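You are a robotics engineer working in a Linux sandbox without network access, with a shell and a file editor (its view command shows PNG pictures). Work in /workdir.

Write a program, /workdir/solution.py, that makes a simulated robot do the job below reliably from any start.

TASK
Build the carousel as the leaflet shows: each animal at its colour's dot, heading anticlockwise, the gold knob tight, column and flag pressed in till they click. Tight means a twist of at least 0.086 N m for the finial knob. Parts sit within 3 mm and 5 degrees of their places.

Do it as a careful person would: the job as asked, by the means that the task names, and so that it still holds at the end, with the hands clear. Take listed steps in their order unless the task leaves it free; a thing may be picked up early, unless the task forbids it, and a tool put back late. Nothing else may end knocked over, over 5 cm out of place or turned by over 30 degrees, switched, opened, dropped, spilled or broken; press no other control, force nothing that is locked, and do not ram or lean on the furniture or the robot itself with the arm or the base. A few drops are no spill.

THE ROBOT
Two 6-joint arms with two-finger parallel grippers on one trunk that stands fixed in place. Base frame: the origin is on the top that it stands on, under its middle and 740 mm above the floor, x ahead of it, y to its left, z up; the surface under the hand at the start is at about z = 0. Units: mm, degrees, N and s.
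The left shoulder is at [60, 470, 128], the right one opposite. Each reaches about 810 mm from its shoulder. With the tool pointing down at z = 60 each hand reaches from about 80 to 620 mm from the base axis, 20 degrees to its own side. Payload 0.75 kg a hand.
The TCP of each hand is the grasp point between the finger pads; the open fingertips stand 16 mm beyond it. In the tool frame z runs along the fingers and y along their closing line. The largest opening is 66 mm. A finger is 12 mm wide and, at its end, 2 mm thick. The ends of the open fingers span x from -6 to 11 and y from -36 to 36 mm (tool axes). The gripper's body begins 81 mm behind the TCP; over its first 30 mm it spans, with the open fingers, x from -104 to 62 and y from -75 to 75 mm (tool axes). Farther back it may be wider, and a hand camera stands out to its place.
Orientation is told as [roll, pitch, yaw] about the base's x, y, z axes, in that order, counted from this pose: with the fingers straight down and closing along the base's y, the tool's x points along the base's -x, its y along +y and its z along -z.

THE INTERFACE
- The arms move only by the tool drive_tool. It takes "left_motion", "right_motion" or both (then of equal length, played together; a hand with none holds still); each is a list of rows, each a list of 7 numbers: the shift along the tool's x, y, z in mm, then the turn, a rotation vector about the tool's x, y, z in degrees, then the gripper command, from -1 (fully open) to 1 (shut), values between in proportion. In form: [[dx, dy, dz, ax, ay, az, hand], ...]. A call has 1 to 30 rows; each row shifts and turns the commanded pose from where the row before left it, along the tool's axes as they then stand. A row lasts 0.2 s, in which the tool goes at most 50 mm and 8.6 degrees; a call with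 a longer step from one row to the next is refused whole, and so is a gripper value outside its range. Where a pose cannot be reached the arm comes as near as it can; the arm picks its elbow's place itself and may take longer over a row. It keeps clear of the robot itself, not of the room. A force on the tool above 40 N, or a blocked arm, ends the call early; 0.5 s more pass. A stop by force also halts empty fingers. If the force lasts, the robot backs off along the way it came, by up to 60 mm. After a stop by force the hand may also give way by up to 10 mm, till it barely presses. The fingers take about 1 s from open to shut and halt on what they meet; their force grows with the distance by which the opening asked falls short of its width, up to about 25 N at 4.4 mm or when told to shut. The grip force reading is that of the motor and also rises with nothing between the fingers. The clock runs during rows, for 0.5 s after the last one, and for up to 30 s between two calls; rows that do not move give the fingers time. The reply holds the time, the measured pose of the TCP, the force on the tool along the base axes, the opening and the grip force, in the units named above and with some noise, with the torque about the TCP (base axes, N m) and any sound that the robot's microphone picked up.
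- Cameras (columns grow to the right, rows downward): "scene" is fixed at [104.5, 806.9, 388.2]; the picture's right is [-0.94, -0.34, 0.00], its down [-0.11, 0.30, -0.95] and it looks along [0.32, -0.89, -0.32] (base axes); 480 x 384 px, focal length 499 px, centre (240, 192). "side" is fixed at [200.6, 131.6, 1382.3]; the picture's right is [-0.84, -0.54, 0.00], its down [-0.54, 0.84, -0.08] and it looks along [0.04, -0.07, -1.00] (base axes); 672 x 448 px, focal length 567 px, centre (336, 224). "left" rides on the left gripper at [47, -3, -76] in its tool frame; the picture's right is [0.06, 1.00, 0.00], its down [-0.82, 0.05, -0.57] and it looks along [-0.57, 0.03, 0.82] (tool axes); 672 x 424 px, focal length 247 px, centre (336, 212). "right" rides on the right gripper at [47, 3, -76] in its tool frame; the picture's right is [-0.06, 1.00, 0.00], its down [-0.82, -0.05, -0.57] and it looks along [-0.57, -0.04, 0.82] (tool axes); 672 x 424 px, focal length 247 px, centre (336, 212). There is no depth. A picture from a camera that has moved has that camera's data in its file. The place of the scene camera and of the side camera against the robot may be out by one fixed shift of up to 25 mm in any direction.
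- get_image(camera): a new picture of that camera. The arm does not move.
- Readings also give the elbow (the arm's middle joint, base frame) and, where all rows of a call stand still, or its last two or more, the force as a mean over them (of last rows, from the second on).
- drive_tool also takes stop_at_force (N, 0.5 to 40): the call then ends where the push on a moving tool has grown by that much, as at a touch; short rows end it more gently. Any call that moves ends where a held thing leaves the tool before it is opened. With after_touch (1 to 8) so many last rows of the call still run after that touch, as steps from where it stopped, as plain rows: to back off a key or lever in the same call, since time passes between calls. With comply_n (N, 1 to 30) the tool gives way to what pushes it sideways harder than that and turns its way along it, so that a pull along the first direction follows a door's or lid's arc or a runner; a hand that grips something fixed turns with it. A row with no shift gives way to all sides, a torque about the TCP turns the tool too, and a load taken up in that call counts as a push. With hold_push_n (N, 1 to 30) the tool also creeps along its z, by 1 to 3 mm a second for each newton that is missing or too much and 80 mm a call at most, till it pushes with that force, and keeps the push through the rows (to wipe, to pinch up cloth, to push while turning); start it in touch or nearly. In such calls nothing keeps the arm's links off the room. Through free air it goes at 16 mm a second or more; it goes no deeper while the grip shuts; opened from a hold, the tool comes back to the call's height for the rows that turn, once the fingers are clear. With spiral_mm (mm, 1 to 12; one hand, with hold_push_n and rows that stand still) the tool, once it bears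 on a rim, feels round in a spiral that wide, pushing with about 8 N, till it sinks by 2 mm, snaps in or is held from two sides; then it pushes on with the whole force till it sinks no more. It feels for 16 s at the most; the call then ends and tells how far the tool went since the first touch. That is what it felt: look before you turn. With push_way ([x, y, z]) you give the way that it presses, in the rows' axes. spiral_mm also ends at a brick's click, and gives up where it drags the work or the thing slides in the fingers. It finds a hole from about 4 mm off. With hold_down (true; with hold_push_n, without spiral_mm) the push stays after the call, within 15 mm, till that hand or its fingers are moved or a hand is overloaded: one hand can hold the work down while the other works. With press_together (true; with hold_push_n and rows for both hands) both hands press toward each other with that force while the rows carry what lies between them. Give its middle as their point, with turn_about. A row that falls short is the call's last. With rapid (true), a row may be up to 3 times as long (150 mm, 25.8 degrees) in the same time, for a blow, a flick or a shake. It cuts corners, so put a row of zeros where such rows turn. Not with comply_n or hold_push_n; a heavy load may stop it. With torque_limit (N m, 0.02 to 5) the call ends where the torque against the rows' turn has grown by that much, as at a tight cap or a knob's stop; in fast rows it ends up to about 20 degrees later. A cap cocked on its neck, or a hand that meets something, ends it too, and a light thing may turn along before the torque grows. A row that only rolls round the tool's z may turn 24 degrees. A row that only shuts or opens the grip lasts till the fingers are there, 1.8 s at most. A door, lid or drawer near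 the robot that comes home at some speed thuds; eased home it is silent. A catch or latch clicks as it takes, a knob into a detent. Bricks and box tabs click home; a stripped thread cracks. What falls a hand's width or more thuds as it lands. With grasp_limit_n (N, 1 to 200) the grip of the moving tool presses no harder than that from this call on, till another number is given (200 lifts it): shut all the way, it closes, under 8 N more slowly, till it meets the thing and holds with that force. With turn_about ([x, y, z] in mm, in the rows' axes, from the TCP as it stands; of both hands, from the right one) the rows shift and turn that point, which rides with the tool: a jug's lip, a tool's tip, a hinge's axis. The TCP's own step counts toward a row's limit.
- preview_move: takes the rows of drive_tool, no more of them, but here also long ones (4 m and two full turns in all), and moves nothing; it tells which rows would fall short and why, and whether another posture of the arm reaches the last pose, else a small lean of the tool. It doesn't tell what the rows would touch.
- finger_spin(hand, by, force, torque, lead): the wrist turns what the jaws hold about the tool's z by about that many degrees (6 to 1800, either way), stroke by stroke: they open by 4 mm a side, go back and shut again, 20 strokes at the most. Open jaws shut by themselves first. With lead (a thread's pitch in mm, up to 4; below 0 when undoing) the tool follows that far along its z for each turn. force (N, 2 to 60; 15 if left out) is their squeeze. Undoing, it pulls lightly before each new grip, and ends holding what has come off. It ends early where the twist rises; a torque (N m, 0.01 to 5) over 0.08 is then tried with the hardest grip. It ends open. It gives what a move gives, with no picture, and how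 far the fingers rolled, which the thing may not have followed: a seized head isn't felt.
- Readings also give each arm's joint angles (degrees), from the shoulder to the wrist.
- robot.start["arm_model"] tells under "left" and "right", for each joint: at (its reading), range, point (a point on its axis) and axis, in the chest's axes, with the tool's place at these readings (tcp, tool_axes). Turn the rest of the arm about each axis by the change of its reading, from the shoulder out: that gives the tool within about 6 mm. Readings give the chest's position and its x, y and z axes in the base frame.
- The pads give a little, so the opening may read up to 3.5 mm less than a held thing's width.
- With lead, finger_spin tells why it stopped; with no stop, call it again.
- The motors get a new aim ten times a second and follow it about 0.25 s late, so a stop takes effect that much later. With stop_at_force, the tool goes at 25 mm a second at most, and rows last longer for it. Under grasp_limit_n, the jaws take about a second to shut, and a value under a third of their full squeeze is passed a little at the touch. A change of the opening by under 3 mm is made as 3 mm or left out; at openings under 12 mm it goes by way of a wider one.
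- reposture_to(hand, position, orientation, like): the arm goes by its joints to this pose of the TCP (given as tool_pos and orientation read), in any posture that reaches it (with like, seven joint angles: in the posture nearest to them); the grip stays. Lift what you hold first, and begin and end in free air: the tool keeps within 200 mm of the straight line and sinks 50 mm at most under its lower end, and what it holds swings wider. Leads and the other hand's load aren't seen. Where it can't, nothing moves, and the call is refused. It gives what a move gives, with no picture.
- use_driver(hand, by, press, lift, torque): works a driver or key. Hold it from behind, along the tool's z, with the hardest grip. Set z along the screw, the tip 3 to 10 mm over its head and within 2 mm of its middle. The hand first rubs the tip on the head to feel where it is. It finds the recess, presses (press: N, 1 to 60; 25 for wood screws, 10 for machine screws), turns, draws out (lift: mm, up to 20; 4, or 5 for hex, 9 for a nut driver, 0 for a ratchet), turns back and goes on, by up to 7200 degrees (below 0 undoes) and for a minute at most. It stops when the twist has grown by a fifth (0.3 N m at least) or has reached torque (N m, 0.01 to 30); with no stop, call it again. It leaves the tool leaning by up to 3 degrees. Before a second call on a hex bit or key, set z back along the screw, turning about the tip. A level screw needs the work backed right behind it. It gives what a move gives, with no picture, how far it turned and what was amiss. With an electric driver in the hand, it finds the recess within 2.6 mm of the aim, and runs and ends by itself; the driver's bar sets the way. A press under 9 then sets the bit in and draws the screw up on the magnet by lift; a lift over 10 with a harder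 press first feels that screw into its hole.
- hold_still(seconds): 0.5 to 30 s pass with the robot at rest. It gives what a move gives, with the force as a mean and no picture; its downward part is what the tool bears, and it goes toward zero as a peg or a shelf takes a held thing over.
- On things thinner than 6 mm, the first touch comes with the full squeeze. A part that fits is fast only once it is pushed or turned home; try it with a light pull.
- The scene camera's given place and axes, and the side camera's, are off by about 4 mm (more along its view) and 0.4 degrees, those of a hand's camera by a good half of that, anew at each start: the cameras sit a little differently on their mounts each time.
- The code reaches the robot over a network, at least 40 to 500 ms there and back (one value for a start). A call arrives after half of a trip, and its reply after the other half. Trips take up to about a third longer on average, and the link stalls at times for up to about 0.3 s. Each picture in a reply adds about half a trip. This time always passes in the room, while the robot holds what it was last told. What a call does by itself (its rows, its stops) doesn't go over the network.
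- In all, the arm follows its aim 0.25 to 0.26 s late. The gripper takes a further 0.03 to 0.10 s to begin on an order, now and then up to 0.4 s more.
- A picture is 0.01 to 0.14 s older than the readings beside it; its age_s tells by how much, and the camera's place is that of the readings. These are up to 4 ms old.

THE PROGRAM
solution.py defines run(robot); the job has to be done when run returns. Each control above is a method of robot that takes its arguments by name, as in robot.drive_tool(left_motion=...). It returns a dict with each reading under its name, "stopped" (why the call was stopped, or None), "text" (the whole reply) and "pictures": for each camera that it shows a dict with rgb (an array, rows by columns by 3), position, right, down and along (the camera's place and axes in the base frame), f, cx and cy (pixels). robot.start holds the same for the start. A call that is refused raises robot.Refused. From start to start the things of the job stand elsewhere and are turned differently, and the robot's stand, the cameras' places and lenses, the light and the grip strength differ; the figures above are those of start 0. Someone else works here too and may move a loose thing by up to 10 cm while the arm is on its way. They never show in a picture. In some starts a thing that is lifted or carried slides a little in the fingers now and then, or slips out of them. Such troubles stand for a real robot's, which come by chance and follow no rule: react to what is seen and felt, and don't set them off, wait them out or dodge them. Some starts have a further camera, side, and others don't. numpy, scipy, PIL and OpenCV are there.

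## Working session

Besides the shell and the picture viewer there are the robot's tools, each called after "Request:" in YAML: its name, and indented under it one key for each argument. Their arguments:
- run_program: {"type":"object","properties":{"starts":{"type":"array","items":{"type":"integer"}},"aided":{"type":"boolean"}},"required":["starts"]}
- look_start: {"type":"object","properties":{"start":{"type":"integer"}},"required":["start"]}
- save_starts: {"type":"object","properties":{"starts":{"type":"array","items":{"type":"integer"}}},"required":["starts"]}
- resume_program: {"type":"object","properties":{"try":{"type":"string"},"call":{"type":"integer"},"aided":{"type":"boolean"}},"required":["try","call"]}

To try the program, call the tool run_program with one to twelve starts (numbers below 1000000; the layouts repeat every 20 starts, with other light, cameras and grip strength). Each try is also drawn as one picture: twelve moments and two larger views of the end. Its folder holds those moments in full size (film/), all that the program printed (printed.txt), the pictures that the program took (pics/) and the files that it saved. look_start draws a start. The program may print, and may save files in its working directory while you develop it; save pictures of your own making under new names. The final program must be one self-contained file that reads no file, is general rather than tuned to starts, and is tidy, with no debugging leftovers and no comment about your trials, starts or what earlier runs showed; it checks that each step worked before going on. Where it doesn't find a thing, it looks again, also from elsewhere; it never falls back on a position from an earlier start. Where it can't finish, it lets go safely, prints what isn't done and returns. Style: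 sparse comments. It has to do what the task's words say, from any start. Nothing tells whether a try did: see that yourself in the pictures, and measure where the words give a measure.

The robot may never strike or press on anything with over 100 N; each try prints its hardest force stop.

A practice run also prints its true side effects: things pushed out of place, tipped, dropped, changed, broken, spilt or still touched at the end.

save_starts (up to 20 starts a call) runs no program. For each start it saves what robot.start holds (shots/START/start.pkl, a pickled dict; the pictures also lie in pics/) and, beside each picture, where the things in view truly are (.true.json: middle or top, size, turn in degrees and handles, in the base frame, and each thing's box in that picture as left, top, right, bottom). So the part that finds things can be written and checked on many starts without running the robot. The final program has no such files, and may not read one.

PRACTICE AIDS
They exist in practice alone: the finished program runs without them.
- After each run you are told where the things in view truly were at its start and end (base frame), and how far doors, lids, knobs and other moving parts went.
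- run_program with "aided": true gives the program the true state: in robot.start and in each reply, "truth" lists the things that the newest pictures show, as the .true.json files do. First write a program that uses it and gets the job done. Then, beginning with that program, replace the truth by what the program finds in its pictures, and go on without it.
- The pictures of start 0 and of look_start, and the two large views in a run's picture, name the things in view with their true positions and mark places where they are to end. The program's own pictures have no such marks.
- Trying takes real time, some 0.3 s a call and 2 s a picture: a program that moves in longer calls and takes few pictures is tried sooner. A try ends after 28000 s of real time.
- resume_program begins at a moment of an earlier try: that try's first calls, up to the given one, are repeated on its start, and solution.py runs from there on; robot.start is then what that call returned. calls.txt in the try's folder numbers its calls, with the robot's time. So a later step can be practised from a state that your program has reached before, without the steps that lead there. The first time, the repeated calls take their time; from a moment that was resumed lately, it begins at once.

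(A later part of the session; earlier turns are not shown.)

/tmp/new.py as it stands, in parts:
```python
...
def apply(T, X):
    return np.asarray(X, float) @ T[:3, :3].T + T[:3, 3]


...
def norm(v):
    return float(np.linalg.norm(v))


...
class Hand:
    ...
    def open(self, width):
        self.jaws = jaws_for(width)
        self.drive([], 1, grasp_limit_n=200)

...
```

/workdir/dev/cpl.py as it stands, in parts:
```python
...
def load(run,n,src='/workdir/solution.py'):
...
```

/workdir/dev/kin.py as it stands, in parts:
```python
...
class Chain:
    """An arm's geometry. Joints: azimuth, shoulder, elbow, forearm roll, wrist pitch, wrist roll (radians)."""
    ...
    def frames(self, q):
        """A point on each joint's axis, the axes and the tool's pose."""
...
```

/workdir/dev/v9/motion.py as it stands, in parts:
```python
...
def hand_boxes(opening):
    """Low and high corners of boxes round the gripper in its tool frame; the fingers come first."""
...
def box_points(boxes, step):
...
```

```bash
cd /workdir/dev; export OMP_NUM_THREADS=1 OPENBLAS_NUM_THREADS=1; cat /tmp/j.py; for s in 312 313 314; do echo == $s; grep -E "^ +#[0-9]+ \[" ../runs/026_start$s/out.txt | head -12 | cut -c1-220; done; grep -hE "^ +#[0-9]+ \[" ../runs/025_start30*/out.txt | grep -E "body|joint" | cut -c1-200 | head -30
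```

```text
import pickle,sys,numpy as np
np.set_printoptions(suppress=True,precision=1,linewidth=170)
for a in sys.argv[1:]:
    s,n0,n1=a.split(':'); C=pickle.load(open('/workdir/runs/%s/calls.pkl'%s,'rb')); print(a)
    for c in C:
        if int(n0)<=c[0]<=int(n1): print(c[0],c[1][0],np.degrees(c[2]),np.degrees(c[3]),c[4],c[6])
== 312
   #48 ['heard: thud']
   #63 ['stopped in row 3 (left hand): the force on the tool passed its limit at 40 N (the readings are from after the stop); the commanded pose is now the measured one']
   #64 ["stopped in row 2 (left hand): the force on the tool changed by as much as was asked; the commanded pose now lies on the row's line, as far along as the tool got"]
   #66 ['stopped in row 3 (left hand): the force on the tool passed its limit at 43 N (the readings are from after the stop); the commanded pose is now the measured one']
   #67 ["stopped in row 2 (left hand): the force on the tool changed by as much as was asked; the commanded pose now lies on the row's line, as far along as the tool got"]
   #288 ["left hand out of reach, approached as far as the arm can: row 12 (row 12: the arm would meet the robot's body; short by 4.0 mm and 2.0 degrees)"]
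   #290 ["left hand out of reach, approached as far as the arm can: row 3 (row 3: the arm would meet the robot's body; short by 4.0 mm and 3.0 degrees)"]
   #295 ["left hand out of reach, approached as far as the arm can: row 21 (row 21: the arm would meet the robot's body; short by 16.0 mm and 3.0 degrees)"]
   #297 ["left hand out of reach, approached as far as the arm can: row 1 (row 1: the arm would meet the robot's body; short by 4.0 mm and 6.0 degrees)"]
   #299 ["left hand out of reach, approached as far as the arm can: row 1 (row 1: the arm would meet the robot's body; short by 7.0 mm and 7.0 degrees)"]
   #300 ["left hand out of reach, approached as far as the arm can: row 10 (row 10: the arm would meet the robot's body; short by 9.0 mm and 3.0 degrees)"]
   #302 ["stopped in row 3 (left hand): the arm was blocked (arm near the robot's body); the commanded pose is now the measured one"]
== 313
   #81 ["stopped in row 4 (right hand): the force on the tool changed by as much as was asked; the commanded pose now lies on the row's line, as far along as the tool got"]
   #86 ["stopped in row 4 (right hand): the force on the tool changed by as much as was asked; the commanded pose now lies on the row's line, as far along as the tool got"]
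   #91 ["stopped in row 4 (right hand): the force on the tool changed by as much as was asked; the commanded pose now lies on the row's line, as far along as the tool got"]
   #140 ['heard: snap']
   #160 ['heard: thud']
   #338 ["right hand out of reach, approached as far as the arm can: row 12 (row 12: the arm would meet the robot's body; short by 7.0 mm and 3.0 degrees)"]
   #344 ["right hand out of reach, approached as far as the arm can: row 26 (row 26: the arm would meet the robot's body; short by 1.0 mm and 5.0 degrees)"]
   #348 ["right hand out of reach, approached as far as the arm can: row 4 (row 4: the arm would meet the robot's body; short by 12.0 mm and 6.0 degrees)"]
   #350 ["right hand out of reach, approached as far as the arm can: row 2 (row 2: the arm would meet the robot's body; short by 5.0 mm and 5.0 degrees)"]
   #398 ["left hand out of reach, approached as far as the arm can: row 20 (row 20: the arm would meet the robot's body; short by 3.0 mm and 6.0 degrees)"]
   #402 ["left hand out of reach, approached as far as the arm can: row 5 (row 5: the arm would meet the robot's body; short by 12.0 mm and 6.0 degrees)"]
   #404 ["left hand out of reach, approached as far as the arm can: row 2 (row 2: the arm would meet the robot's body; short by 5.0 mm and 4.0 degrees)"]
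== 314
   #228 ['heard: thud']
   #465 ['heard: thud']
   #600 ["left hand out of reach, approached as far as the arm can: row 2 (row 2: the arm would meet the robot's body; short by 3.0 mm and 3.0 degrees)"]
   #602 ["left hand out of reach, approached as far as the arm can: row 2 (row 2: the arm would meet the robot's body; short by 4.0 mm and 5.0 degrees)"]
   #707 ["right hand out of reach, approached as far as the arm can: row 11 (row 11: the arm would meet the robot's body; short by 3.0 mm and 2.0 degrees)"]
   #713 ["right hand out of reach, approached as far as the arm can: row 24 (row 24: the arm would meet the robot's body; short by 1.0 mm and 4.0 degrees)"]
   #717 ["right hand out of reach, approached as far as the arm can: row 4 (row 4: the arm would meet the robot's body; short by 9.0 mm and 4.0 degrees)"]
   #719 ["right hand out of reach, approached as far as the arm can: row 2 (row 2: the arm would meet the robot's body; short by 4.0 mm and 4.0 degrees)"]
   #721 ["right hand out of reach, approached as far as the arm can: row 1 (row 1: the arm would meet the robot's body; short by 7.0 mm and 2.0 degrees)"]
   #733 ['left hand out of reach, approached as far as the arm can: row 11 (row 11: joint 5 at its end (1 is at the shoulder); short by 20.0 mm and 6.0 degrees)']
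   #735 ['left hand out of reach, approached as far as the arm can: row 4 (row 4: joint 1 at its end (1 is at the shoulder); short by 12.0 mm and 3.0 degrees)']
   #737 ['left hand out of reach, approached as far as the arm can: row 2 (row 2: joint 1 at its end (1 is at the shoulder); short by 8.0 mm and 4.0 degrees)']
   #665 ["left hand out of reach, approached as far as the arm can: row 18 (row 18: the arm would meet the robot's body; short by 1.0 mm and 7.0 degrees)"]
   #633 ["left hand out of reach, approached as far as the arm can: row 4 (row 4: the arm would meet the robot's body; short by 4.0 mm and 4.0 degrees)"]
   #686 ['left hand out of reach, approached as far as the arm can: row 1 (row 1: joint 5 at its end (1 is at the shoulder); short by 4.0 mm and 0.0 degrees)']
   #914 ["left hand out of reach, approached as far as the arm can: row 19 (row 19: the arm would meet the robot's body; short by 1.0 mm and 6.0 degrees)"]
   #974 ["left hand out of reach, approached as far as the arm can: row 19 (row 19: the arm would meet the robot's body; short by 0.0 mm and 6.0 degrees)"]
   #162 ['right hand out of reach, approached as far as the arm can: row 1 (row 1: joint 6 at its end (1 is at the shoulder); short by 13.0 mm and 4.0 degrees)']
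   #164 ['right hand out of reach, approached as far as the arm can: row 1 (row 1: joint 6 at its end (1 is at the shoulder); short by 14.0 mm and 3.0 degrees)']
   #166 ['right hand out of reach, approached as far as the arm can: row 1 (row 1: joint 6 at its end (1 is at the shoulder); short by 14.0 mm and 3.0 degrees)']
   #168 ['right hand out of reach, approached as far as the arm can: row 1 (row 1: joint 6 at its end (1 is at the shoulder); short by 11.0 mm and 3.0 degrees)']
   #170 ['right hand out of reach, approached as far as the arm can: row 1 (row 1: joint 6 at its end (1 is at the shoulder); short by 15.0 mm and 3.0 degrees)']
   #172 ['right hand out of reach, approached as far as the arm can: row 1 (row 1: joint 6 at its end (1 is at the shoulder); short by 16.0 mm and 3.0 degrees)']
   #174 ['right hand out of reach, approached as far as the arm can: row 1 (row 1: joint 6 at its end (1 is at the shoulder); short by 15.0 mm and 3.0 degrees)']
   #176 ['right hand out of reach, approached as far as the arm can: row 1 (row 1: joint 6 at its end (1 is at the shoulder); short by 17.0 mm and 3.0 degrees)']
   #178 ['right hand out of reach, approached as far as the arm can: row 1 (row 1: joint 6 at its end (1 is at the shoulder); short by 16.0 mm and 3.0 degrees)']
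   #180 ['right hand out of reach, approached as far as the arm can: row 1 (row 1: joint 6 at its end (1 is at the shoulder); short by 15.0 mm and 3.0 degrees)']
   #182 ['right hand out of reach, approached as far as the arm can: row 1 (row 1: joint 6 at its end (1 is at the shoulder); short by 16.0 mm and 3.0 degrees)']
   #184 ['right hand out of reach, approached as far as the arm can: row 1 (row 1: joint 6 at its end (1 is at the shoulder); short by 14.0 mm and 3.0 degrees)']
   #186 ['right hand out of reach, approached as far as the arm can: row 1 (row 1: joint 6 at its end (1 is at the shoulder); short by 14.0 mm and 4.0 degrees)']
   #188 ['right hand out of reach, approached as far as the arm can: row 1 (row 1: joint 6 at its end (1 is at the shoulder); short by 15.0 mm and 3.0 degrees)']
   #190 ['right hand out of reach, approached as far as the arm can: row 1 (row 1: joint 6 at its end (1 is at the shoulder); short by 14.0 mm and 3.0 degrees)']
   #192 ['right hand out of reach, approached as far as the arm can: row 1 (row 1: joint 6 at its end (1 is at the shoulder); short by 14.0 mm and 3.0 degrees)']
   #194 ['right hand out of reach, approached as far as the arm can: row 1 (row 1: joint 6 at its end (1 is at the shoulder); short by 16.0 mm and 3.0 degrees)']
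   #196 ['right hand out of reach, approached as far as the arm can: row 1 (row 1: joint 6 at its end (1 is at the shoulder); short by 15.0 mm and 3.0 degrees)']
   #198 ['right hand out of reach, approached as far as the arm can: row 1 (row 1: joint 6 at its end (1 is at the shoulder); short by 16.0 mm and 3.0 degrees)']
   #200 ['right hand out of reach, approached as far as the arm can: row 1 (row 1: joint 6 at its end (1 is at the shoulder); short by 16.0 mm and 3.0 degrees)']
   #202 ['right hand out of reach, approached as far as the arm can: row 1 (row 1: joint 6 at its end (1 is at the shoulder); short by 15.0 mm and 3.0 degrees)']
   #204 ['right hand out of reach, approached as far as the arm can: row 1 (row 1: joint 6 at its end (1 is at the shoulder); short by 12.0 mm and 4.0 degrees)']
   #206 ['right hand out of reach, approached as far as the arm can: row 1 (row 1: joint 6 at its end (1 is at the shoulder); short by 16.0 mm and 3.0 degrees)']
   #208 ['right hand out of reach, approached as far as the arm can: row 1 (row 1: joint 6 at its end (1 is at the shoulder); short by 15.0 mm and 3.0 degrees)']
   #210 ['right hand out of reach, approached as far as the arm can: row 1 (row 1: joint 6 at its end (1 is at the shoulder); short by 16.0 mm and 3.0 degrees)']
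```

```bash
cd /workdir/dev; export OMP_NUM_THREADS=1 OPENBLAS_NUM_THREADS=1; python3 /tmp/j.py 026_start312:287:304 026_start313:337:339 026_start313:343:350 026_start313:397:404 026_start313:429:432 026_start314:599:603 026_start314:706:738 | cut -c1-200; cat devlog.py | head -80
```

```text
026_start312:287:304
287 l [-40.6 -22.8 101.8  -1.3  91.8  -4.1] [-41.2 -22.9 102.6  -1.1  92.1  -4.9] [-1.5  2.9 -3.4] True
289 l [-139.5  -41.4  127.5    5.7  112.9 -152.4] [-139.7  -41.4  127.6    5.6  112.9 -152.6] [-0.3  0.8  0.8] False
291 l [-144.6  -43.2  128.8    6.   114.6 -159.5] [ -88.1  -23.1  122.6    4.6  104.8 -146.5] [0.8 0.1 0.8] True
293 l [ -75.5  -58.2  135.4   18.   109.6 -128. ] [ -64.4  -36.8  131.9    7.6  107.3 -163.5] [ 1.9 -2.9  1.1] True
296 l [ -71.4  -39.7  127.     1.5  111.1 -117.5] [ -71.2  -39.7  127.     1.5  111.1 -117.3] [ 0.2 -0.2  1.7] False
298 l [ -71.6  -39.9  127.1    1.7  111.  -116.3] [ -71.8  -39.9  127.2    1.8  111.  -116.4] [-0.1 -1.1  2.2] False
301 l [ -2.4 -37.1 128.9  -4.4 105.3 -77.7] [ -2.1 -37.  129.   -4.4 105.4 -77.5] [ 1.6 -0.5  2.5] False
302 l [ -5.4 -39.2 129.7  -3.  105.5 -72.3] [ -5.4 -39.2 129.7  -3.  105.5 -72.3] [-3.9 -0.1 -0.3] False
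304 l [ -6.1 -39.  129.5  -3.1 105.4 -71.7] [ -6.2 -38.9 129.5  -3.1 105.4 -71.7] [0.8 0.5 1.7] False
026_start313:337:339
339 r [148.5 -43.1 128.1  -9.8 111.4 146.8] [148.6 -43.1 128.2  -9.8 111.4 146.9] [-1.3 -0.7  1.6] False
026_start313:343:350
345 r [ -24.   -48.5  127.2    9.6  110.4 -107.6] [ -24.   -48.5  127.2    9.7  110.3 -107.6] [ 1.1 -1.4  1.8] False
346 r [ -43.4  -45.2  121.    11.4  115.8 -138.6] [ -42.9  -45.9  121.9   11.2  115.5 -138.3] [-1.3  1.7 -3.8] True
349 r [ -51.4  -44.9  126.9   15.8  112.9 -135.9] [ -51.4  -44.9  127.1   15.9  112.8 -135.7] [ 1.  -1.3  1.3] False
026_start313:397:404
399 l [  7.2 -47.8 127.3 -10.7 109.7  83.5] [  7.4 -47.9 127.3 -10.7 109.7  83.5] [1.  1.2 2.5] False
400 l [ 41.7 -44.4 120.1 -12.9 114.5 139.6] [ 41.4 -44.8 120.8 -12.5 114.3 139.2] [-0.8 -2.8 -4.2] True
403 l [ 54.6 -43.1 128.6 -18.7 110.  136.1] [ 54.7 -43.1 128.7 -18.7 109.8 135.9] [-0.2  1.4  1.9] False
026_start313:429:432
431 r [ 24.8 -47.6 124.4  -3.   93.6  20.1] [ 39.  -29.5 126.1   2.6  95.1   4.8] [-3.8 -0.8 -1.9] True
026_start314:599:603
601 l [ 45.5 -48.2 127.3 -12.4 112.7 139. ] [ 45.2 -48.2 127.3 -12.4 112.7 138.6] [ 1.1 -0.1  1.6] False
603 l [-44.4 -22.4 101.1   0.9  90.3  -2.7] [-80.5 -15.5 104.1   8.7  93.7 -14.2] [ 0.5  3.2 -1.9] True
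026_start314:706:738
706 l [ -8.4 -26.2  97.2 -15.3  90.   14.3] [-55.9 -23.2 100.    3.   89.8  -5.8] [-0.8 -0.7 -4.1] True
708 r [153.  -41.3 126.8 -10.7 113.7 140.4] [153.6 -41.3 126.9 -10.8 113.8 140.9] [-1.6  0.7  0.2] False
709 r [161.5 -37.9 120.8  -9.6 117.7 150.2] [161.6 -38.6 121.9  -9.6 117.2 150.3] [ 4.5 -0.8 -3.4] True
711 r [128.8 -34.8 125.1 -13.  108.5 138.2] [128.7 -35.3 124.8 -12.9 108.6 138.1] [ 1.6 -1.2  2.3] True
714 r [ -21.4  -46.8  126.6    8.4  112.9 -112.7] [ -21.4  -46.7  126.6    8.4  112.9 -112.7] [-0.6  0.   1.6] False
715 r [ -42.   -43.8  119.5    9.2  117.2 -141.4] [ -41.8  -44.5  120.3    8.8  116.9 -141.1] [-2.1  2.6 -4.4] True
718 r [ -52.5  -43.5  126.9   14.1  114.2 -140.1] [ -52.6  -43.4  126.9   14.   114.2 -140.2] [ 1.2 -0.3  1.7] False
720 r [ -52.6  -43.4  126.9   14.   114.1 -140.1] [ -52.5  -43.5  126.9   14.1  114.2 -139.9] [ 1.2 -0.6  1. ] False
722 r [ -52.5  -43.5  127.    14.1  114.2 -140. ] [ -52.5  -43.4  127.    14.1  114.2 -139.9] [ 1.  -0.8  1.6] False
724 r [100.2 -22.5 121.4  -7.5 106.5 159.5] [ 99.7 -23.  122.1  -7.3 106.5 159. ] [ 0.7 -4.2 -0.8] True
726 r [ 42.9 -22.1 101.2  -1.7  92.6  -1.7] [ 43.1 -22.3 101.9  -1.8  92.9  -1.4] [-2.5 -1.8 -3.4] True
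727 l [-119.8  -46.2  124.8   -1.9  113.  -135.2] [-136.3  -35.8  124.5   -7.6  114.3 -128.7] [-2.4 -2.7  1.8] True
729 l [ -96.1  -42.8  123.8    7.9  105.9 -136.4] [-122.1  -33.2  124.3    3.7  108.3 -139.2] [1.2 0.7 2.6] True
731 l [ 61.8 -56.7 125.3 -16.9 111.  138.1] [-110.   -56.   125.4   13.3  114.5    2.3] [-0.3  0.3  1.6] True
734 l [-138.   -57.2  122.8   19.9  125.3  -32.6] [-139.6  -57.2  122.8   19.8  125.7  -34. ] [-0.8 -1.   1.7] False
736 l [-150.3  -59.3  122.8   -3.4  120.8  -70.3] [-150.7  -59.4  122.8   -3.5  120.8  -70.6] [-0.9 -0.6  1.4] False
738 l [-154.5  -59.4  122.7   -2.5  113.5  -79.7] [-153.3  -59.4  122.7   -2.6  113.5  -78.4] [-0.9  0.8  2. ] False
from task import *
import pickle,time
np.set_printoptions(suppress=True,linewidth=170,precision=2)
LOG=[]; CALLS=[]; OUT=open('out.txt','w',buffering=1)
def say(*a): print(*a,file=OUT)
KINDS=[PLINTH,COLUMN,POLE,CANOPY,KNOB,FLAG,*ANIMALS.values()]
class Saver(pickle.Pickler):
    def persistent_id(s,o):
        if o is s.robot: return 'robot'
        if isinstance(o,Kind): return 'k%d'%KINDS.index(o)
        if isinstance(o,Grip): return ('g',o.T,o.width,o.cost,o.final)
        if isinstance(o,(Cone,Plate)):
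            for i,k in enumerate(KINDS):
                for j,p in enumerate(k.pieces+k.holder):
                    if p is o: return ('p',i,j)
        if isinstance(o,View): return ('v',o.f,o.centre,o.corner)
        if isinstance(o,type) and o.__name__ in globals() and o.__module__==Rig.__module__: return ('c',o.__name__)
class Loader(pickle.Unpickler):
    def persistent_load(s,i):
        if isinstance(i,str): return s.robot if i=='robot' else KINDS[int(i[1:])]
        if i[0]=='c': return globals()[i[1]]
        if i[0]=='g': return Grip(*i[1:])
        if i[0]=='p': return (KINDS[i[1]].pieces+KINDS[i[1]].holder)[i[2]]
        v=View.__new__(View); v.f,v.centre,v.corner=i[1:]; return v
def checkpoint(rig,tag):
    say('== checkpoint',rig.n,tag,'t=%.0f'%rig.time,'real %.0f'%(time.time()-T0))
    with open('cp%d.pkl'%rig.n,'wb') as f: s=Saver(f); s.robot=rig.robot; s.dump(rig)
def restore(robot,path):
    s=Loader(open(path,'rb')); s.robot=robot; return s.load()
T0=time.time()
import builtins; builtins.say,builtins.checkpoint=say,checkpoint
def finish():
    pickle.dump(LOG,open('log.pkl','wb')); pickle.dump(CALLS,open('calls.pkl','wb'))
_call=Rig.call
def call(self,control,**k):
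    r=_call(self,control,**k)
    self.n=getattr(self,'n',0)+1
    if 'time' in r: self.time=r['time']; self.last={a:b for a,b in r.items() if a!='pictures'}
    if 'truth' in r: self.truth=r['truth']
    ex=[l for l in r['text'].split('\n') if not l.startswith(('left_','right_','chest','time','left joints','right joints','taken','stops so far'))]
    if ex: say('   #%d'%self.n,ex)
    if control=='get_image': LOG.append(dict(n=self.n,tag=getattr(self,'tag',''),rep=dict(r,pictures={a:dict(b,rgb=None) for a,b in r['pictures'].items()}),last=getattr(self,'last',None),fits=[]))
    return r
Rig.call=call
_drive=Hand.drive
def drive(self,*a,**k):
    r=_drive(self,*a,**k); l=self.rig.last
    CALLS.append((self.rig.n,self.name,self.chain.joints(self.command),self.q,self.force,np.array(l[self.name+'_wrist_torque']),r)); return r
Hand.drive=drive
_fit=Fit.__init__
def fit_init(self,*a,**k):
    _fit(self,*a,**k); Fit.last=self; Fit.all.append(self)
Fit.__init__=fit_init; Fit.all=[]
_view=Rig.view
def view_(self,hand):
    v=_view(self,hand); v.log=LOG[-1]; return v
Rig.view=view_
def state(rig,view): view.log.update(cam=view.node.T,tools={x.name:(x.T,x.opening) for x in rig.hands},things={t.name+(str(i) if t.name=='pole' else ''):t.T for i,t in enumerate(rig.things) if t.found})
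_see=see
def see(rig,view,thing,*a,**k):
    T0=thing.T; Fit.all=[]; r=_see(rig,view,thing,*a,**k); f=([x for x in Fit.all if hasattr(x,'shock')] or Fit.all or [Fit.last])[0]; d=between(T0,thing.T); Fit.all=[]
    if r is False or r and (thing.kind is PLINTH or not thing.built or f.shock>20): say('     see #%d'%view.log['n'],[h.name for h in rig.hands if h.camera is view.node][0][0],thing.name,r,f.count,round(f.quality,2),d[:3],np.degrees(d[3:]),'chi %.0f'%getattr(f,'shock',-1),'gain %.2f'%f.gain if hasattr(f,'gain') else '')
    if hasattr(f,'good'): view.log['fits'].append((thing.name,view.project(apply(thing.T if r else f.T,f.edges.X)),f.good))
    state(rig,view)
    return r
_spot=spot
def spot(rig,view,thing,*a,**k):
    Fit.all=[]; t0=time.time(); r=_spot(rig,view,thing,*a,**k)
    say('     spot #%d'%LOG[-1]['n'],thing.name,r,thing.middle,'yaw %.0f tilt %.0f'%(yaw_of(thing.T),tilt_of(thing.T)),[(f.count,round(float(f.quality),2)) for f in Fit.all],'%.1fs'%(time.time()-t0))
    if Fit.all:
        f=max(Fit.all,key=lambda f:f.quality*f.count/(f.count+8))
        if hasattr(f,'good'): view.log['fits'].append((thing.name,view.project(apply(thing.T if r else f.T,f.edges.X)),f.good))
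    Fit.all=[]; state(rig,view); return r
_orient=orient
def orient(rig,view,p):
    _orient(rig,view,p); say('     votes',rig.votes,round(yaw_of(p.T),1))
LAY={0: [298, 32, 169], 1: [322, 47, -22], 2: [363, 27, -28], 3: [346, 40, 75], 4: [290, 69, 105], 5: [253, 78, -15], 6: [294, 52, 73], 7: [315, 77, -168], 8: [353, 15, 86], 9: [340, 36, 36], 10: [248, -52, -15], 11: [200, 91, -99], 12: [318, 13, 178], 13: [319, -36, -175], 14: [349, 41, 152], 15: [271, 34, 20], 16: [322, 4, -164], 17: [352, -12, 29], 18: [323, 30, -17], 19: [275, 33, -79]}
def layout_of(robot):
    p=[t for t in robot.start['truth'] if 'plinth' in t['name']][0]['centre']
    return min(LAY,key=lambda n:np.hypot(LAY[n][0]-p[0],LAY[n][1]-p[1]))
```

```bash
cd /workdir/dev; export OMP_NUM_THREADS=1 OPENBLAS_NUM_THREADS=1; cat > /tmp/rng.py <<'E'
import pickle,glob,numpy as np
np.set_printoptions(suppress=True,precision=0,linewidth=170)
for d in sorted(glob.glob('/workdir/runs/02[0156]_*')):
    try: C=pickle.load(open(d+'/calls.pkl','rb'))
    except Exception as e: continue
    Q=np.degrees(np.array([c[3] for c in C]))
    low=[(c[0],c[1][0],*np.degrees(c[3][:3]).round().astype(int)) for c in C if np.degrees(c[3][1])<-33]
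    print(d[-12:],Q.min(0),Q.max(0),len(low),[tuple(int(v) if not isinstance(v,str) else v for v in l) for l in low[:4]])
E
python3 /tmp/rng.py; python3 - <<'E'
import pickle,numpy as np
s=pickle.load(open('/workdir/shots/0/start.pkl','rb')) if __import__('os').path.exists('/workdir/shots/0/start.pkl') else None
print(s['arm_model']['left'] if s else None)
E
```

```text
020_start112 [ -83.  -36.   24. -122.   26. -154.] [ 91.  53. 135. 144. 109. 156.] 2 [(14, 'l', -54, -35, 120), (31, 'r', 52, -36, 120)]
020_start120 [ -86.  -35.   22.  -80.   24. -145.] [ 85.  50. 132. 142. 115. 152.] 2 [(14, 'l', -53, -35, 120), (32, 'r', 53, -34, 120)]
020_start124 [ -87.  -35.   27. -112.   19. -150.] [ 89.  63. 131. 142. 109. 145.] 2 [(14, 'l', -52, -35, 120), (31, 'r', 55, -35, 121)]
020_start127 [ -84.  -54.   24. -126.   21. -152.] [102.  63. 134. 123. 111. 135.] 4 [(14, 'l', -50, -33, 120), (20, 'l', -30, -34, 118), (22, 'l', 19, -54, 125), (35, 'r', 54, -35, 120)]
020_start138 [ -83.  -36.   21.  -64.   33. -152.] [ 84.  52. 140. 125. 111. 147.] 2 [(14, 'l', -53, -35, 120), (32, 'r', 51, -36, 120)]
020_start142 [ -85.  -35.    5.  -57.   25. -139.] [ 85.  61. 140.  90. 103. 147.] 2 [(14, 'l', -56, -35, 120), (32, 'r', 51, -34, 120)]
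020_start143 [ -82.  -36.   21. -117.   23. -138.] [ 86.  61. 124. 110. 106. 154.] 2 [(14, 'l', -53, -35, 120), (32, 'r', 51, -36, 121)]
020_start145 [ -94.  -35.   21. -146.   21. -136.] [ 85.  63. 134. 117. 117. 138.] 2 [(14, 'l', -53, -34, 120), (31, 'r', 51, -35, 120)]
020_start148 [ -81.  -34.    0.  -97.   24. -129.] [ 79.  68. 125.  61. 110.  95.] 2 [(14, 'l', -54, -34, 120), (31, 'r', 56, -34, 120)]
020_start149 [ -79.  -35.   17. -138.   22. -151.] [ 88.  65. 127. 128. 112. 139.] 2 [(14, 'l', -51, -35, 120), (31, 'r', 52, -34, 120)]
020_start150 [ -83.  -45.   28.  -78.   26. -138.] [101.  65. 137. 127. 110. 136.] 3 [(14, 'l', -53, -33, 119), (29, 'r', 53, -35, 119), (33, 'r', -39, -45, 125)]
020_start153 [ -84.  -35.   17.  -74.   26. -150.] [ 93.  69. 138.  79. 117. 145.] 2 [(14, 'l', -53, -35, 120), (29, 'r', 53, -35, 120)]
021_start161 [ -83.  -34.   26.  -83.   32. -143.] [ 83.  50. 140.  96. 116. 136.] 2 [(14, 'l', -54, -34, 120), (31, 'r', 53, -33, 120)]
021_start162 [ -81.  -34.   22.  -62.   26. -153.] [ 79.  57. 140. 101. 104. 141.] 2 [(14, 'l', -54, -34, 120), (31, 'r', 54, -33, 119)]
021_start163 [ -81.  -34.   19.  -55.   28. -138.] [ 85.  67. 124.  97. 112. 153.] 2 [(14, 'l', -55, -34, 119), (31, 'r', 51, -34, 121)]
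021_start165 [ -94.  -34.   28.  -76.   21. -160.] [ 83.  56. 133. 139. 114. 140.] 2 [(14, 'l', -51, -33, 120), (31, 'r', 53, -34, 120)]
021_start168 [ -81.  -33.   13.  -98.   29. -139.] [ 88.  57. 125. 127. 111. 135.] 1 [(14, 'l', -54, -33, 120)]
021_start169 [ -80.  -34.    7. -104.   20. -151.] [ 82.  61. 123. 111. 107. 139.] 2 [(14, 'l', -51, -33, 119), (31, 'r', 52, -34, 120)]
021_start170 [ -91.  -44.   30. -104.   22. -138.] [101.  60. 137. 118. 109. 136.] 3 [(14, 'l', -53, -34, 120), (29, 'r', 53, -34, 120), (33, 'r', -49, -44, 121)]
021_start173 [ -83.  -34.   19. -101.   23. -146.] [ 99.  61. 138.  86. 118. 154.] 2 [(14, 'l', -52, -34, 120), (31, 'r', 51, -34, 120)]
021_start174 [ -81.  -33.   25.  -62.   24. -154.] [ 81.  56. 127. 139. 106. 140.] 1 [(31, 'r', 52, -33, 120)]
021_start176 [ -86.  -35.   11. -116.   23. -135.] [ 89.  64. 132. 106. 125. 148.] 1 [(31, 'r', 52, -35, 120)]
021_start178 [ -83.  -35.   22. -104.   22. -135.] [ 84.  55. 140.  89. 111. 147.] 2 [(14, 'l', -53, -33, 120), (31, 'r', 51, -35, 120)]
021_start179 [ -94.  -34.   17.  -61.   23. -147.] [ 96.  67. 133. 100. 112. 145.] 2 [(14, 'l', -54, -34, 120), (31, 'r', 52, -34, 120)]
025_start300 [-102.  -47.   27.  -65.   21. -138.] [ 76.  49. 135. 127. 115. 140.] 4 [(14, 'l', -53, -35, 120), (31, 'r', 52, -34, 120), (415, 'l', -53, -47, 129), (423, 'l', -24, -46, 135)]
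025_start301 [-133.  -60.   27.  -79.   24. -154.] [136.  53. 134. 109. 117. 164.] 17 [(31, 'r', 54, -34, 120), (613, 'l', -90, -36, 126), (626, 'r', 22, -36, 125), (634, 'r', 11, -40, 134)]
025_start302 [-149.  -60.   26. -143.   21. -162.] [136.  62. 139.  93. 126. 162.] 91 [(14, 'l', -52, -34, 120), (31, 'r', 52, -34, 120), (133, 'l', -54, -47, 129), (139, 'l', -43, -41, 127)]
025_start304 [-114.  -42.   29. -128.   25. -159.] [ 93.  58. 134. 106. 111. 154.] 5 [(14, 'l', -53, -34, 120), (22, 'l', -34, -36, 124), (37, 'r', 54, -33, 120), (149, 'l', -49, -42, 128)]
025_start305 [ -87.  -59.   37.  -25.   42. -144.] [149.  42. 134.  27. 119. 176.] 10 [(31, 'r', 51, -34, 120), (99, 'r', 86, -40, 127), (107, 'r', 60, -33, 131), (123, 'r', 20, -37, 126)]
025_start306 [-114.  -49.   22.  -98.   21. -149.] [ 83.  62. 138. 100. 109. 160.] 4 [(14, 'l', -54, -33, 120), (52, 'l', -61, -37, 126), (397, 'l', -39, -39, 127), (419, 'l', -58, -49, 130)]
025_start308 [ -98.  -34.   18. -132.   29. -131.] [ 86.  57. 123.  97. 112. 155.] 1 [(31, 'r', 56, -34, 121)]
026_start310 [ -90.  -44.   27.  -97.   15. -148.] [116.  62. 135. 134. 106. 146.] 3 [(14, 'l', -53, -33, 120), (29, 'r', 52, -34, 120), (33, 'r', -40, -44, 125)]
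026_start312 [-140.  -62.   25.  -60.   23. -164.] [ 88.  58. 135.  62. 113.  84.] 29 [(31, 'r', 51, -34, 120), (51, 'l', -34, -33, 125), (228, 'l', -84, -39, 128), (260, 'l', -9, -40, 135)]
026_start313 [-159.  -50.   20.  -62.   24. -155.] [160.  54. 139. 117. 116. 154.] 37 [(14, 'l', -52, -34, 120), (31, 'r', 52, -34, 121), (67, 'r', 61, -38, 128), (326, 'r', 22, -36, 126)]
026_start314 [-163.  -60.   21.  -59.   32. -152.] [162.  54. 134. 132. 126. 159.] 54 [(31, 'r', 53, -33, 120), (231, 'l', -39, -37, 125), (542, 'l', -87, -38, 125), (555, 'r', 85, -38, 126)]
026_start315 [ -89.  -38.   26. -110.   33. -159.] [ 92.  55. 131.  57. 113. 148.] 3 [(14, 'l', -53, -34, 120), (31, 'r', 51, -33, 120), (575, 'r', 58, -38, 127)]
026_start316 [-100.  -36.   22.  -52.   27. -163.] [ 79.  67. 126.  82. 106. 149.] 3 [(14, 'l', -52, -34, 120), (31, 'r', 53, -34, 120), (411, 'l', -47, -36, 125)]
026_start317 [ -88.  -37.   21.  -67.   23. -137.] [ 85.  57. 137.  66. 108. 151.] 1 [(446, 'r', 54, -37, 126)]
{'at': [50.95, 12.03, 0.0, 74.79, 0.01, 93.91, 50.77], 'range': [[-175.0, 175.0], [-104.0, 70.0], [0.0, 0.0], [2.0, 178.0], [-175.0, 175.0], [-105.0, 126.0], [-175.0, 175.0]], 'point': [[60.0, 470.0, -48.0], [60.0, 470.0, 0.0], [60.0, 470.0, 0.0], [136.1, 376.2, 281.0], [261.9, 221.1, 292.1], [324.8, 143.6, 297.6], [323.9, 144.6, 192.9]], 'axis': [[0.0, 0.0, -1.0], [0.7766, 0.6299, 0.0], [0.0, 0.0, 0.0], [0.7766, 0.6299, 0.0], [-0.629, 0.7754, -0.0553], [0.7766, 0.6299, -0.0001], [0.0082, -0.0099, 0.9999]], 'slides': [False, False, False, False, False, False, False], 'tcp': [323.2, 145.5, 97.9], 'tool_axes': [[-1.0, 0.0024, 0.0074], [0.0024, 0.9999, 0.0099], [-0.0074, 0.0099, -0.9999]]}
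```

```bash
cd /workdir/dev; export OMP_NUM_THREADS=1 OPENBLAS_NUM_THREADS=1; cat > /tmp/selfd.py <<'E'
import pickle,glob,re,sys,numpy as np
sys.path.insert(0,'/workdir/dev')
from motion import *
np.set_printoptions(suppress=True,precision=0,linewidth=170)
s=pickle.load(open('/workdir/shots/0/start.pkl','rb'))
CH={n:Chain(s['arm_model'][n],np.array(s['chest position'])) for n in('left','right')}
print(CH['left'].upper,CH['left'].fore,CH['left'].hand)
P=box_points(hand_boxes(66),12)
def feat(name,q):
    c=CH[name]; pts,ax,T=c.frames(q); X=apply(T,P)
    up=np.linspace(pts[1],pts[2],20); base=np.linspace(pts[1]*[1,1,0],pts[1],8)
    du=np.linalg.norm(X[:,None]-up,axis=-1); db=np.linalg.norm(X[:,None]-base,axis=-1)
    out=c.upper*np.sin(q[1])+c.fore*np.sin(q[1]+q[2])
    return du.min(),db.min(),out,P[du.min(1).argmin()],du.min(0).argmin()
good=[]
for d in sorted(glob.glob('/workdir/runs/02[01356]_*')):
    try: C=pickle.load(open(d+'/calls.pkl','rb'))
    except Exception as e: continue
    bad={int(m) for m in re.findall(r"#(\d+) \[.*robot's body",open(d+'/out.txt').read())}
    k=0
    for c in C:
        isbad=(c[0] in bad or c[0]-1 in bad) and not c[6]
        if isbad and k<6:
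            k+=1; f=feat(c[1],c[3]); print('BAD',d[-12:],c[0],c[1][0],np.degrees(c[3]),'up %.0f base %.0f out %.0f'%f[:3],f[3],f[4])
        elif not isbad and np.degrees(c[3][2])>115 and (not bad or c[0]<min(bad)):
            good.append((feat(c[1],c[3]),d[-12:],c[0],np.degrees(c[3])))
good.sort(key=lambda g:g[0][0])
for f,d,n,q in good[:25]: print('ok ',d,n,q,'up %.0f base %.0f out %.0f'%f[:3],f[3],f[4])
print()
for f,d,n,q in [g for g in good if g[1][:3] in('020','021')][:15]: print('ok ',d,n,q,'up %.0f base %.0f out %.0f'%f[:3],f[3],f[4])
E
python3 /tmp/selfd.py
```

```text
305.86050742127526 299.9766824271514 199.71544757479325
BAD 023_start300 185 l [ 55. -45. 127.  -4. 109.  86.] up 39 base 52 out 80 [  7. -37.  16.] 2
BAD 023_start300 187 l [ 57. -42. 128.  -4. 109.  96.] up 38 base 51 out 94 [  7. -37.  16.] 2
BAD 023_start300 251 l [-105.  -59.  127.   10.  113.  -97.] up 42 base 64 out 13 [ 7. 37. 16.] 3
BAD 023_start300 253 l [ -98.  -58.  127.   10.  113. -106.] up 39 base 60 out 21 [ 7. 37. 16.] 3
BAD 025_start301 666 l [-11. -47. 127.  -5. 112.  50.] up 52 base 66 out 71 [  7. -33.  16.] 3
BAD 025_start302 915 l [ -4. -46. 127.  -2. 111.  66.] up 42 base 58 out 74 [  7. -37.  16.] 3
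BAD 025_start302 975 l [ -5. -47. 127.  -3. 111.  66.] up 43 base 58 out 74 [  7. -37.  16.] 3
BAD 026_start312 289 l [-140.  -41.  128.    6.  113. -153.] up 39 base 51 out 97 [-7. 37. 16.] 2
BAD 026_start312 296 l [ -71.  -40.  127.    2.  111. -117.] up 38 base 55 out 104 [-7. 37. 16.] 3
BAD 026_start312 298 l [ -72.  -40.  127.    2.  111. -116.] up 37 base 54 out 103 [-7. 37. 16.] 3
BAD 026_start312 301 l [ -2. -37. 129.  -4. 105. -78.] up 38 base 42 out 116 [-7. 37. 16.] 1
BAD 026_start312 302 l [ -5. -39. 130.  -3. 105. -72.] up 33 base 39 out 107 [ 7. 37. 16.] 1
BAD 026_start312 304 l [ -6. -39. 129.  -3. 105. -72.] up 34 base 40 out 108 [ 7. 37. 16.] 1
BAD 026_start313 339 r [149. -43. 128. -10. 111. 147.] up 36 base 46 out 90 [ -7. -37.  16.] 2
BAD 026_start313 345 r [ -24.  -49.  127.   10.  110. -108.] up 42 base 55 out 65 [ 7. 37. 16.] 2
BAD 026_start313 349 r [ -51.  -45.  127.   16.  113. -136.] up 47 base 58 out 81 [ 7. 37. 16.] 2
BAD 026_start313 351 r [ -53.  -45.  127.   16.  113. -137.] up 47 base 58 out 83 [ 7. 37. 16.] 2
BAD 026_start313 399 l [  7. -48. 127. -11. 110.  84.] up 49 base 64 out 68 [ 13. -44.   6.] 3
BAD 026_start313 403 l [ 55. -43. 129. -19. 110. 136.] up 51 base 57 out 90 [ 13. -44.   6.] 2
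BAD 026_start314 601 l [ 45. -48. 127. -12. 113. 139.] up 41 base 52 out 67 [  0. -37.  16.] 2
BAD 026_start314 708 r [154. -41. 127. -11. 114. 141.] up 39 base 53 out 97 [ -7. -37.  16.] 3
BAD 026_start314 714 r [ -21.  -47.  127.    8.  113. -113.] up 39 base 58 out 73 [ 7. 37. 16.] 3
BAD 026_start314 718 r [ -53.  -43.  127.   14.  114. -140.] up 43 base 56 out 88 [-7. 37. 16.] 3
BAD 026_start314 720 r [ -53.  -44.  127.   14.  114. -140.] up 43 base 56 out 87 [-7. 37. 16.] 3
BAD 026_start314 722 r [ -52.  -43.  127.   14.  114. -140.] up 42 base 56 out 88 [-7. 37. 16.] 3
ok  025_start305 149 [149. -59. 126. -10. 119. 124.] up 37 base 70 out 15 [  0. -37.  16.] 4
ok  026_start314 594 [-159.  -43.  127.   11.  114. -151.] up 39 base 51 out 92 [-7. 37. 16.] 2
ok  025_start302 631 [ 40. -48. 127.  -9. 112. 135.] up 39 base 50 out 66 [ -7. -37.  16.] 2
ok  023_start302 508 [ 47. -48. 127.  -9. 112. 142.] up 39 base 51 out 68 [ -7. -37.  16.] 2
ok  025_start301 638 [133. -59. 126. -11. 117. 106.] up 40 base 72 out 16 [  7. -37.  16.] 4
ok  025_start302 616 [129. -58. 126. -11. 116. 105.] up 41 base 70 out 17 [  7. -37.  16.] 4
ok  026_start314 598 [ 39. -48. 126. -11. 113. 135.] up 44 base 56 out 64 [ -7. -37.  16.] 3
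ok  023_start302 504 [-127.  -58.  126.   14.  117. -103.] up 46 base 78 out 18 [ 7. 37. 16.] 4
ok  025_start301 661 [-129.  -54.  125.   11.  114. -107.] up 46 base 69 out 37 [ 7. 37. 16.] 3
ok  025_start301 642 [ -40.  -48.  126.   13.  112. -142.] up 47 base 56 out 67 [-7. 37. 16.] 2
ok  025_start302 627 [-122.  -59.  127.   16.  116.  -99.] up 48 base 79 out 17 [13. 44.  6.] 4
ok  025_start305 153 [ -46.  -47.  127.   13.  110. -144.] up 48 base 55 out 71 [-7. 37. 16.] 2
ok  026_start312 281 [-128.  -37.  127.   10.  108. -146.] up 49 base 53 out 117 [-7. 37. 16.] 1
ok  025_start302 620 [ -41.  -48.  126.   15.  112. -137.] up 50 base 59 out 69 [ 7. 37. 16.] 2
ok  025_start305 155 [ -4. -58. 123.  -0. 116. -57.] up 50 base 78 out 11 [ 7. 37. 16.] 4
ok  025_start301 640 [126. -36. 125. -12. 107. 139.] up 59 base 63 out 122 [ -7. -37.  16.] 1
ok  023_start302 510 [ 29. -60. 131. -18. 105.  80.] up 60 base 72 out 20 [ 24. -53. -20.] 4
ok  025_start302 618 [125. -35. 125. -11. 106. 138.] up 61 base 64 out 124 [ -7. -37.  16.] 1
ok  025_start305 151 [126. -36. 125. -11. 105. 137.] up 61 base 63 out 120 [ -7. -37.  16.] 1
ok  025_start301 663 [-123.  -33.  125.   13.  106. -141.] up 63 base 66 out 133 [-7. 37. 16.] 1
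ok  023_start302 506 [-125.  -37.  126.   16.  106. -139.] up 64 base 67 out 116 [-13.  44.   6.] 2
ok  025_start302 629 [-125.  -36.  126.   17.  106. -139.] up 65 base 68 out 120 [-13.  44.   6.] 2
ok  026_start314 596 [-130.  -35.  124.   13.  107. -142.] up 66 base 70 out 124 [-7. 37. 16.] 1
ok  025_start305 157 [-30. -59. 131.  24. 109. -81.] up 67 base 90 out 21 [ 24.  53. -20.] 4
ok  025_start301 644 [-24. -59. 131.  22. 105. -77.] up 71 base 85 out 21 [ 24.  53. -20.] 4

ok  020_start150 33 [-39. -45. 125.  16.  95. -78.] up 94 base 96 out 78 [ 24.  53. -20.] 2
ok  021_start170 33 [-49. -44. 121.  17. 101. -86.] up 99 base 105 out 82 [18. 49. -6.] 3
ok  021_start162 167 [ 11.  -9. 137. -35.  68. -58.] up 104 base 104 out 189 [-25.  76. -71.] 0
ok  020_start142 203 [ 12.  -9. 136. -35.  68. -58.] up 105 base 105 out 190 [-25.  76. -71.] 0
ok  020_start127 341 [-49.  -6. 130.  18.  79.  29.] up 105 base 105 out 216 [ 29. -57. -36.] 0
ok  021_start178 154 [ 12.  -9. 137. -38.  68. -55.] up 106 base 106 out 188 [-25.  76. -71.] 0
ok  021_start162 168 [ 11.  -9. 136. -34.  68. -58.] up 106 base 106 out 192 [-25.  76. -71.] 0
ok  020_start142 204 [ 10.  -9. 136. -34.  68. -59.] up 106 base 106 out 191 [-25.  76. -71.] 0
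ok  021_start170 779 [ 33.  -3. 136. -18.  60. 136.] up 106 base 106 out 205 [-25. -76. -71.] 0
ok  020_start142 208 [  7.  -7. 138. -37.  62. -58.] up 107 base 107 out 189 [-25.  76. -90.] 0
ok  020_start142 206 [  8.  -7. 137. -36.  64. -58.] up 107 base 107 out 191 [-25.  76. -81.] 0
ok  021_start162 173 [  6.  -6. 138. -37.  62. -58.] up 107 base 107 out 189 [-25.  76. -90.] 0
ok  021_start162 172 [  6.  -6. 138. -37.  62. -59.] up 107 base 107 out 189 [-25.  76. -90.] 0
ok  021_start170 778 [ 33.  -3. 136. -18.  59. 136.] up 107 base 106 out 205 [-25. -76. -71.] 0
ok  021_start162 174 [  7.  -6. 138. -37.  62. -58.] up 107 base 107 out 189 [-25.  76. -90.] 0
```

```bash
cd /workdir/dev; export OMP_NUM_THREADS=1 OPENBLAS_NUM_THREADS=1; mkdir -p v10; cp geom.py kin.py kit.py world.py motion.py sight.py plan.py task.py main.py head.py v10/; cat ed.py; cat head.py; head -12 geom.py; cat plan.py; cat build.py
```

```text
def sub(f,a,b):
    s=open(f).read(); assert s.count(a)==1,(f,a,s.count(a)); open(f,'w').write(s.replace(a,b))
def between(f,start,end,new):
    s=open(f).read(); i=s.index(start); j=s.index(end,i); open(f,'w').write(s[:i]+new+s[j:])
"""Builds the wooden carousel.

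Models of the parts are fitted to the colour borders in the hand cameras' pictures, and one Kalman filter holds
the parts' poses together with the arms' errors. One hand puts a part in while the other hand's camera watches.
"""
import functools
import itertools

import cv2
import numpy as np
from scipy.sparse.csgraph import dijkstra
from scipy.spatial import ConvexHull, cKDTree
from scipy.spatial.transform import Rotation

UP = np.array([0.0, 0.0, 1.0])
DOWN_POSE = np.diag([-1.0, 1.0, -1.0])

from sight import *


# ---------------------------------------------------------------- planning

LIFT = 40.0
NO_MOVE = np.inf, None, None, None
EASY, DETOUR = 8.0, 1.5


def standoff(kind, grip):
    """How far the tool has to stay back from a grip for the part to be clear of the fingers."""
    X = apply(inv(grip.T), kind.cloud)
    return max(35.0, 26 - X[abs(X[:, 0]) < 25, 2].min())


@functools.cache
def clear_grips(kind, upright):
    """The grips that the fingers come to without brushing the part, opened barely where it may be tight."""
    def clear(grip):
        X, boxes = apply(inv(grip.T), kind.cloud), hand_boxes(grip.width + LEAVING)
        return min(box_distance(boxes, X + UP * back) for back in range(0, 60, 6)) > 1.5

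    ways = [grip for grip in (kind.upright_grips if upright else kind.side_grips) if clear(grip)]
    return ways * upright + [Grip(grip.T, grip.width, grip.cost + 5 * upright, grip.final, SNUG) for grip in ways]


def from_above(T, grip):
    return T[2] @ grip.T[:, 2] < -0.4


class Planner:
    """Chooses the hand and the grip that take a part from one pose to another."""

    def __init__(self, rig, part):
        self.rig, self.part, self.kind, self.known = rig, part, part.kind, {}
        self.spaces = {hand: Space(hand, [part], alone=True) for hand in rig.hands}

    def remembered(self, key, T, reckon):
        key = (*key, *np.rint(T[:3] * [50, 50, 50, 1]).ravel())
            self.known[key] = reckon()

    def posture(self, hand, T, rise):
        def reckon():
            q = hand.chain.joints(T)
            room = min(hand.room(T), hand.room(above(T, rise))) if hand.chain.room(q) > -8 else -1
            if room <= 0:
                return np.inf
            elbow = np.degrees(hand.joints_for(above(T, rise - 14))[2])
            return max(0, 25 - room) / 15 + (max(0, 32 - elbow) / 5) ** 2 + abs(q[3]) + abs(q[5]) / 2

        return self.remembered((hand.name, rise), T, reckon)

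    def crowding(self, hand, grip, T, rise, spare):
        def reckon():
            back = standoff(self.kind, grip)
            stations = [(behind(T, back * share), grip.width + spare) for share in (0, 0.3, 0.6, 1)]
            stations += [(above(T, height), grip.width - 1.5) for height in (0, rise)]
            gap = np.inf
            for station in stations:
                gap = min(gap, self.spaces[hand].gap(*station))
                if gap <= (-1.5 if spare == SNUG else 1):
                    return np.inf
            return max(0, 12 - gap) ** 2 / 25 if hand.room(behind(T, back)) > 0 else np.inf

        return self.remembered((hand.name, rise, spare, grip.width), T, reckon)

    def leaving(self, hand, grip, goals, final):
        """The cheapest (cost, pose) of such goals, for a part that is held so."""
        rise, best = self.kind.depth + self.kind.rise if final else LIFT, (np.inf, None)
        bounds = [(cost + self.posture(hand, goal @ grip.T, rise), goal)
                  for cost, goal in goals if final or from_above(goal, grip)]
        for bound, goal in sorted(bounds, key=lambda option: option[0]):
            if bound >= best[0]:
                break
            cost = bound + self.crowding(hand, grip, goal @ grip.T, rise, LEAVING)
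            best = (cost, goal) if cost < best[0] else best
        return best

    def moves(self, starts, goals, final):
        """The cheapest (cost, hand, grip, goal) from each start; None stands for the part as it is held."""
        kind, part, found = self.kind, self.part, []
        leaving = functools.cache(lambda hand, grip: self.leaving(hand, grip, goals, final))
        for start in starts:
            if start is None:
                options = [(0, hand, Grip(inv(part.local), hand.grip.width, 0, hand.grip.final))
                           for hand in self.rig.hands if hand.held is part]
            else:
                ways = [grip for grip in clear_grips(kind, bool(tilt_of(start) < 45)) if from_above(start, grip)]
                options = [(grip.cost + self.posture(hand, start @ grip.T, LIFT), hand, grip)
                           for hand in self.rig.hands for grip in ways if grip.final or not final]
            best = NO_MOVE
            for bound, hand, grip in sorted(options, key=lambda option: option[0]):
                if bound < best[0] and (grip.final or not final):
                    cost = bound
                    if start is not None:
                        cost += self.crowding(hand, grip, start @ grip.T, LIFT, grip.spare)
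                    more, goal = leaving(hand, grip) if cost < best[0] else (np.inf, None)
                    best = (cost + more, hand, grip, goal) if cost + more < best[0] else best
            found.append(best)
        return found

    def rests(self, lying):
        """Poses in which the part could be left: on bare places of the table, or else where it was at first."""
        kind, rig, home, turns = self.kind, self.rig, self.part.home, [pose(R=rz(yaw)) for yaw in range(0, 360, 30)]
        shapes = turns * kind.stands + kind.lying()[::2] * lying
        spots = np.array([(x, y, 0) for x in range(130, int(rig.back) - 25, 15) for y in range(-300, 301, 15)], float)
        room = np.minimum(cKDTree(rig.stock).query(spots[:, :2])[0] - 70,
                          cKDTree(self.spaces[rig.left].points[:, :2]).query(spots[:, :2])[0])
        chosen = []
        for k in np.argsort(-room):
            if len(chosen) < 5 and all(norm(spots[k] - spots[c]) > 45 for c in chosen):
                chosen.append(k)
        homes = [] if kind.stands and kind.holder or home is None else [home @ turn for turn in turns]
        return homes + [pose(spots[k]) @ T for T in shapes for k in chosen
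                        if room[k] > np.linalg.norm(apply(T, kind.hull)[:, :2], axis=1).max() + 5]

    def holes(self, goals):
        """A pole can wait for another grip in the seat of another pole; the (cost from there on, pose) of those."""
        holes = [self.rig.plinth.T @ other.seats[0] for other in self.rig.parts
                 if other.kind is self.kind and other is not self.part and not other.built]
        return [(move[0] + DETOUR, hole @ pose(R=rz(yaw)))
                for move, hole in zip(self.moves(holes, goals, True), holes) for yaw in range(0, 360, 15)]

    def next_move(self, start, seats, regrip=False):
        """(hand or None, grip, goal, whether that is a seat), by way of other places only where that is much easier."""
        goals = [(0, seat) for seat in seats]
        best, final = NO_MOVE if regrip else self.moves([start], goals, True)[0], True
        if best[0] > EASY / 2:
            best = min(best, self.moves([start], self.holes(goals), True)[0], key=lambda move: move[0])
        rests = self.rests(start is None or bool(tilt_of(start) > 45))
        for stops in range(3):
            if best[0] < (np.inf if stops else EASY):
                break
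            costs = [move[0] + DETOUR for move in self.moves(rests, goals, stops == 0)]
            goals = [(cost, rest) for cost, rest in zip(costs, rests) if cost < np.inf]
            rests = [rest for cost, rest in zip(costs, rests) if cost == np.inf]
            move = self.moves([start], goals, False)[0]
            if move[0] < best[0]:
                best, final = move, False
        return *best[1:], final
"python3 build.py dev | final | files... : joins the modules into ../solution.py"
import sys,re,ast,collections
def body(f):
    s=open(f).read()
    return re.sub(r'^from (geom|kin|kit|world|motion|sight|plan|task|devlog) import \*\n+','',s,flags=re.M).strip('\n')
base='geom kin kit world motion sight plan task'.split(); a=sys.argv[1:]; final=a[0]=='final'
files=base+['main'] if final else base+['devlog',(a+['xm'])[1]] if a[0]=='dev' else a
s='\n\n\n'.join(body(f+'.py') for f in files)+'\n'
if final:
    s=open('head.py').read()+''.join(l for l in s.splitlines(True) if not (l.strip().startswith(('say(','checkpoint(')) or l.rstrip().endswith('# dbg')))
    tree=ast.parse(s); used=collections.Counter(re.findall(r'[A-Za-z_]\w*',s))
    print('used once:',[w for n in ast.walk(tree) for w in ([n.name] if isinstance(n,(ast.FunctionDef,ast.ClassDef)) else [n.id] if isinstance(n,ast.Name) and isinstance(n.ctx,ast.Store) else [n.attr] if isinstance(n,ast.Attribute) and isinstance(n.ctx,ast.Store) else []) if used[w]==1])
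    for fn in ast.walk(tree):
        if isinstance(fn,ast.FunctionDef):
            N=[n for n in ast.walk(fn) if isinstance(n,ast.Name)]; idle=({n.id for n in N if isinstance(n.ctx,ast.Store)}|{x.arg for x in fn.args.args})-{n.id for n in N if isinstance(n.ctx,ast.Load)}-{'_','self'}
            if idle: print('idle in',fn.name,idle)
    print('long:',[i+1 for i,l in enumerate(s.splitlines()) if len(l)>120],'lines',s.count('\n'),'leftovers',re.findall(r'say\(|truth|checkpoint|dbg',s))
open(a[1] if final and len(a)>1 else '../solution.py','w').write(s)
```

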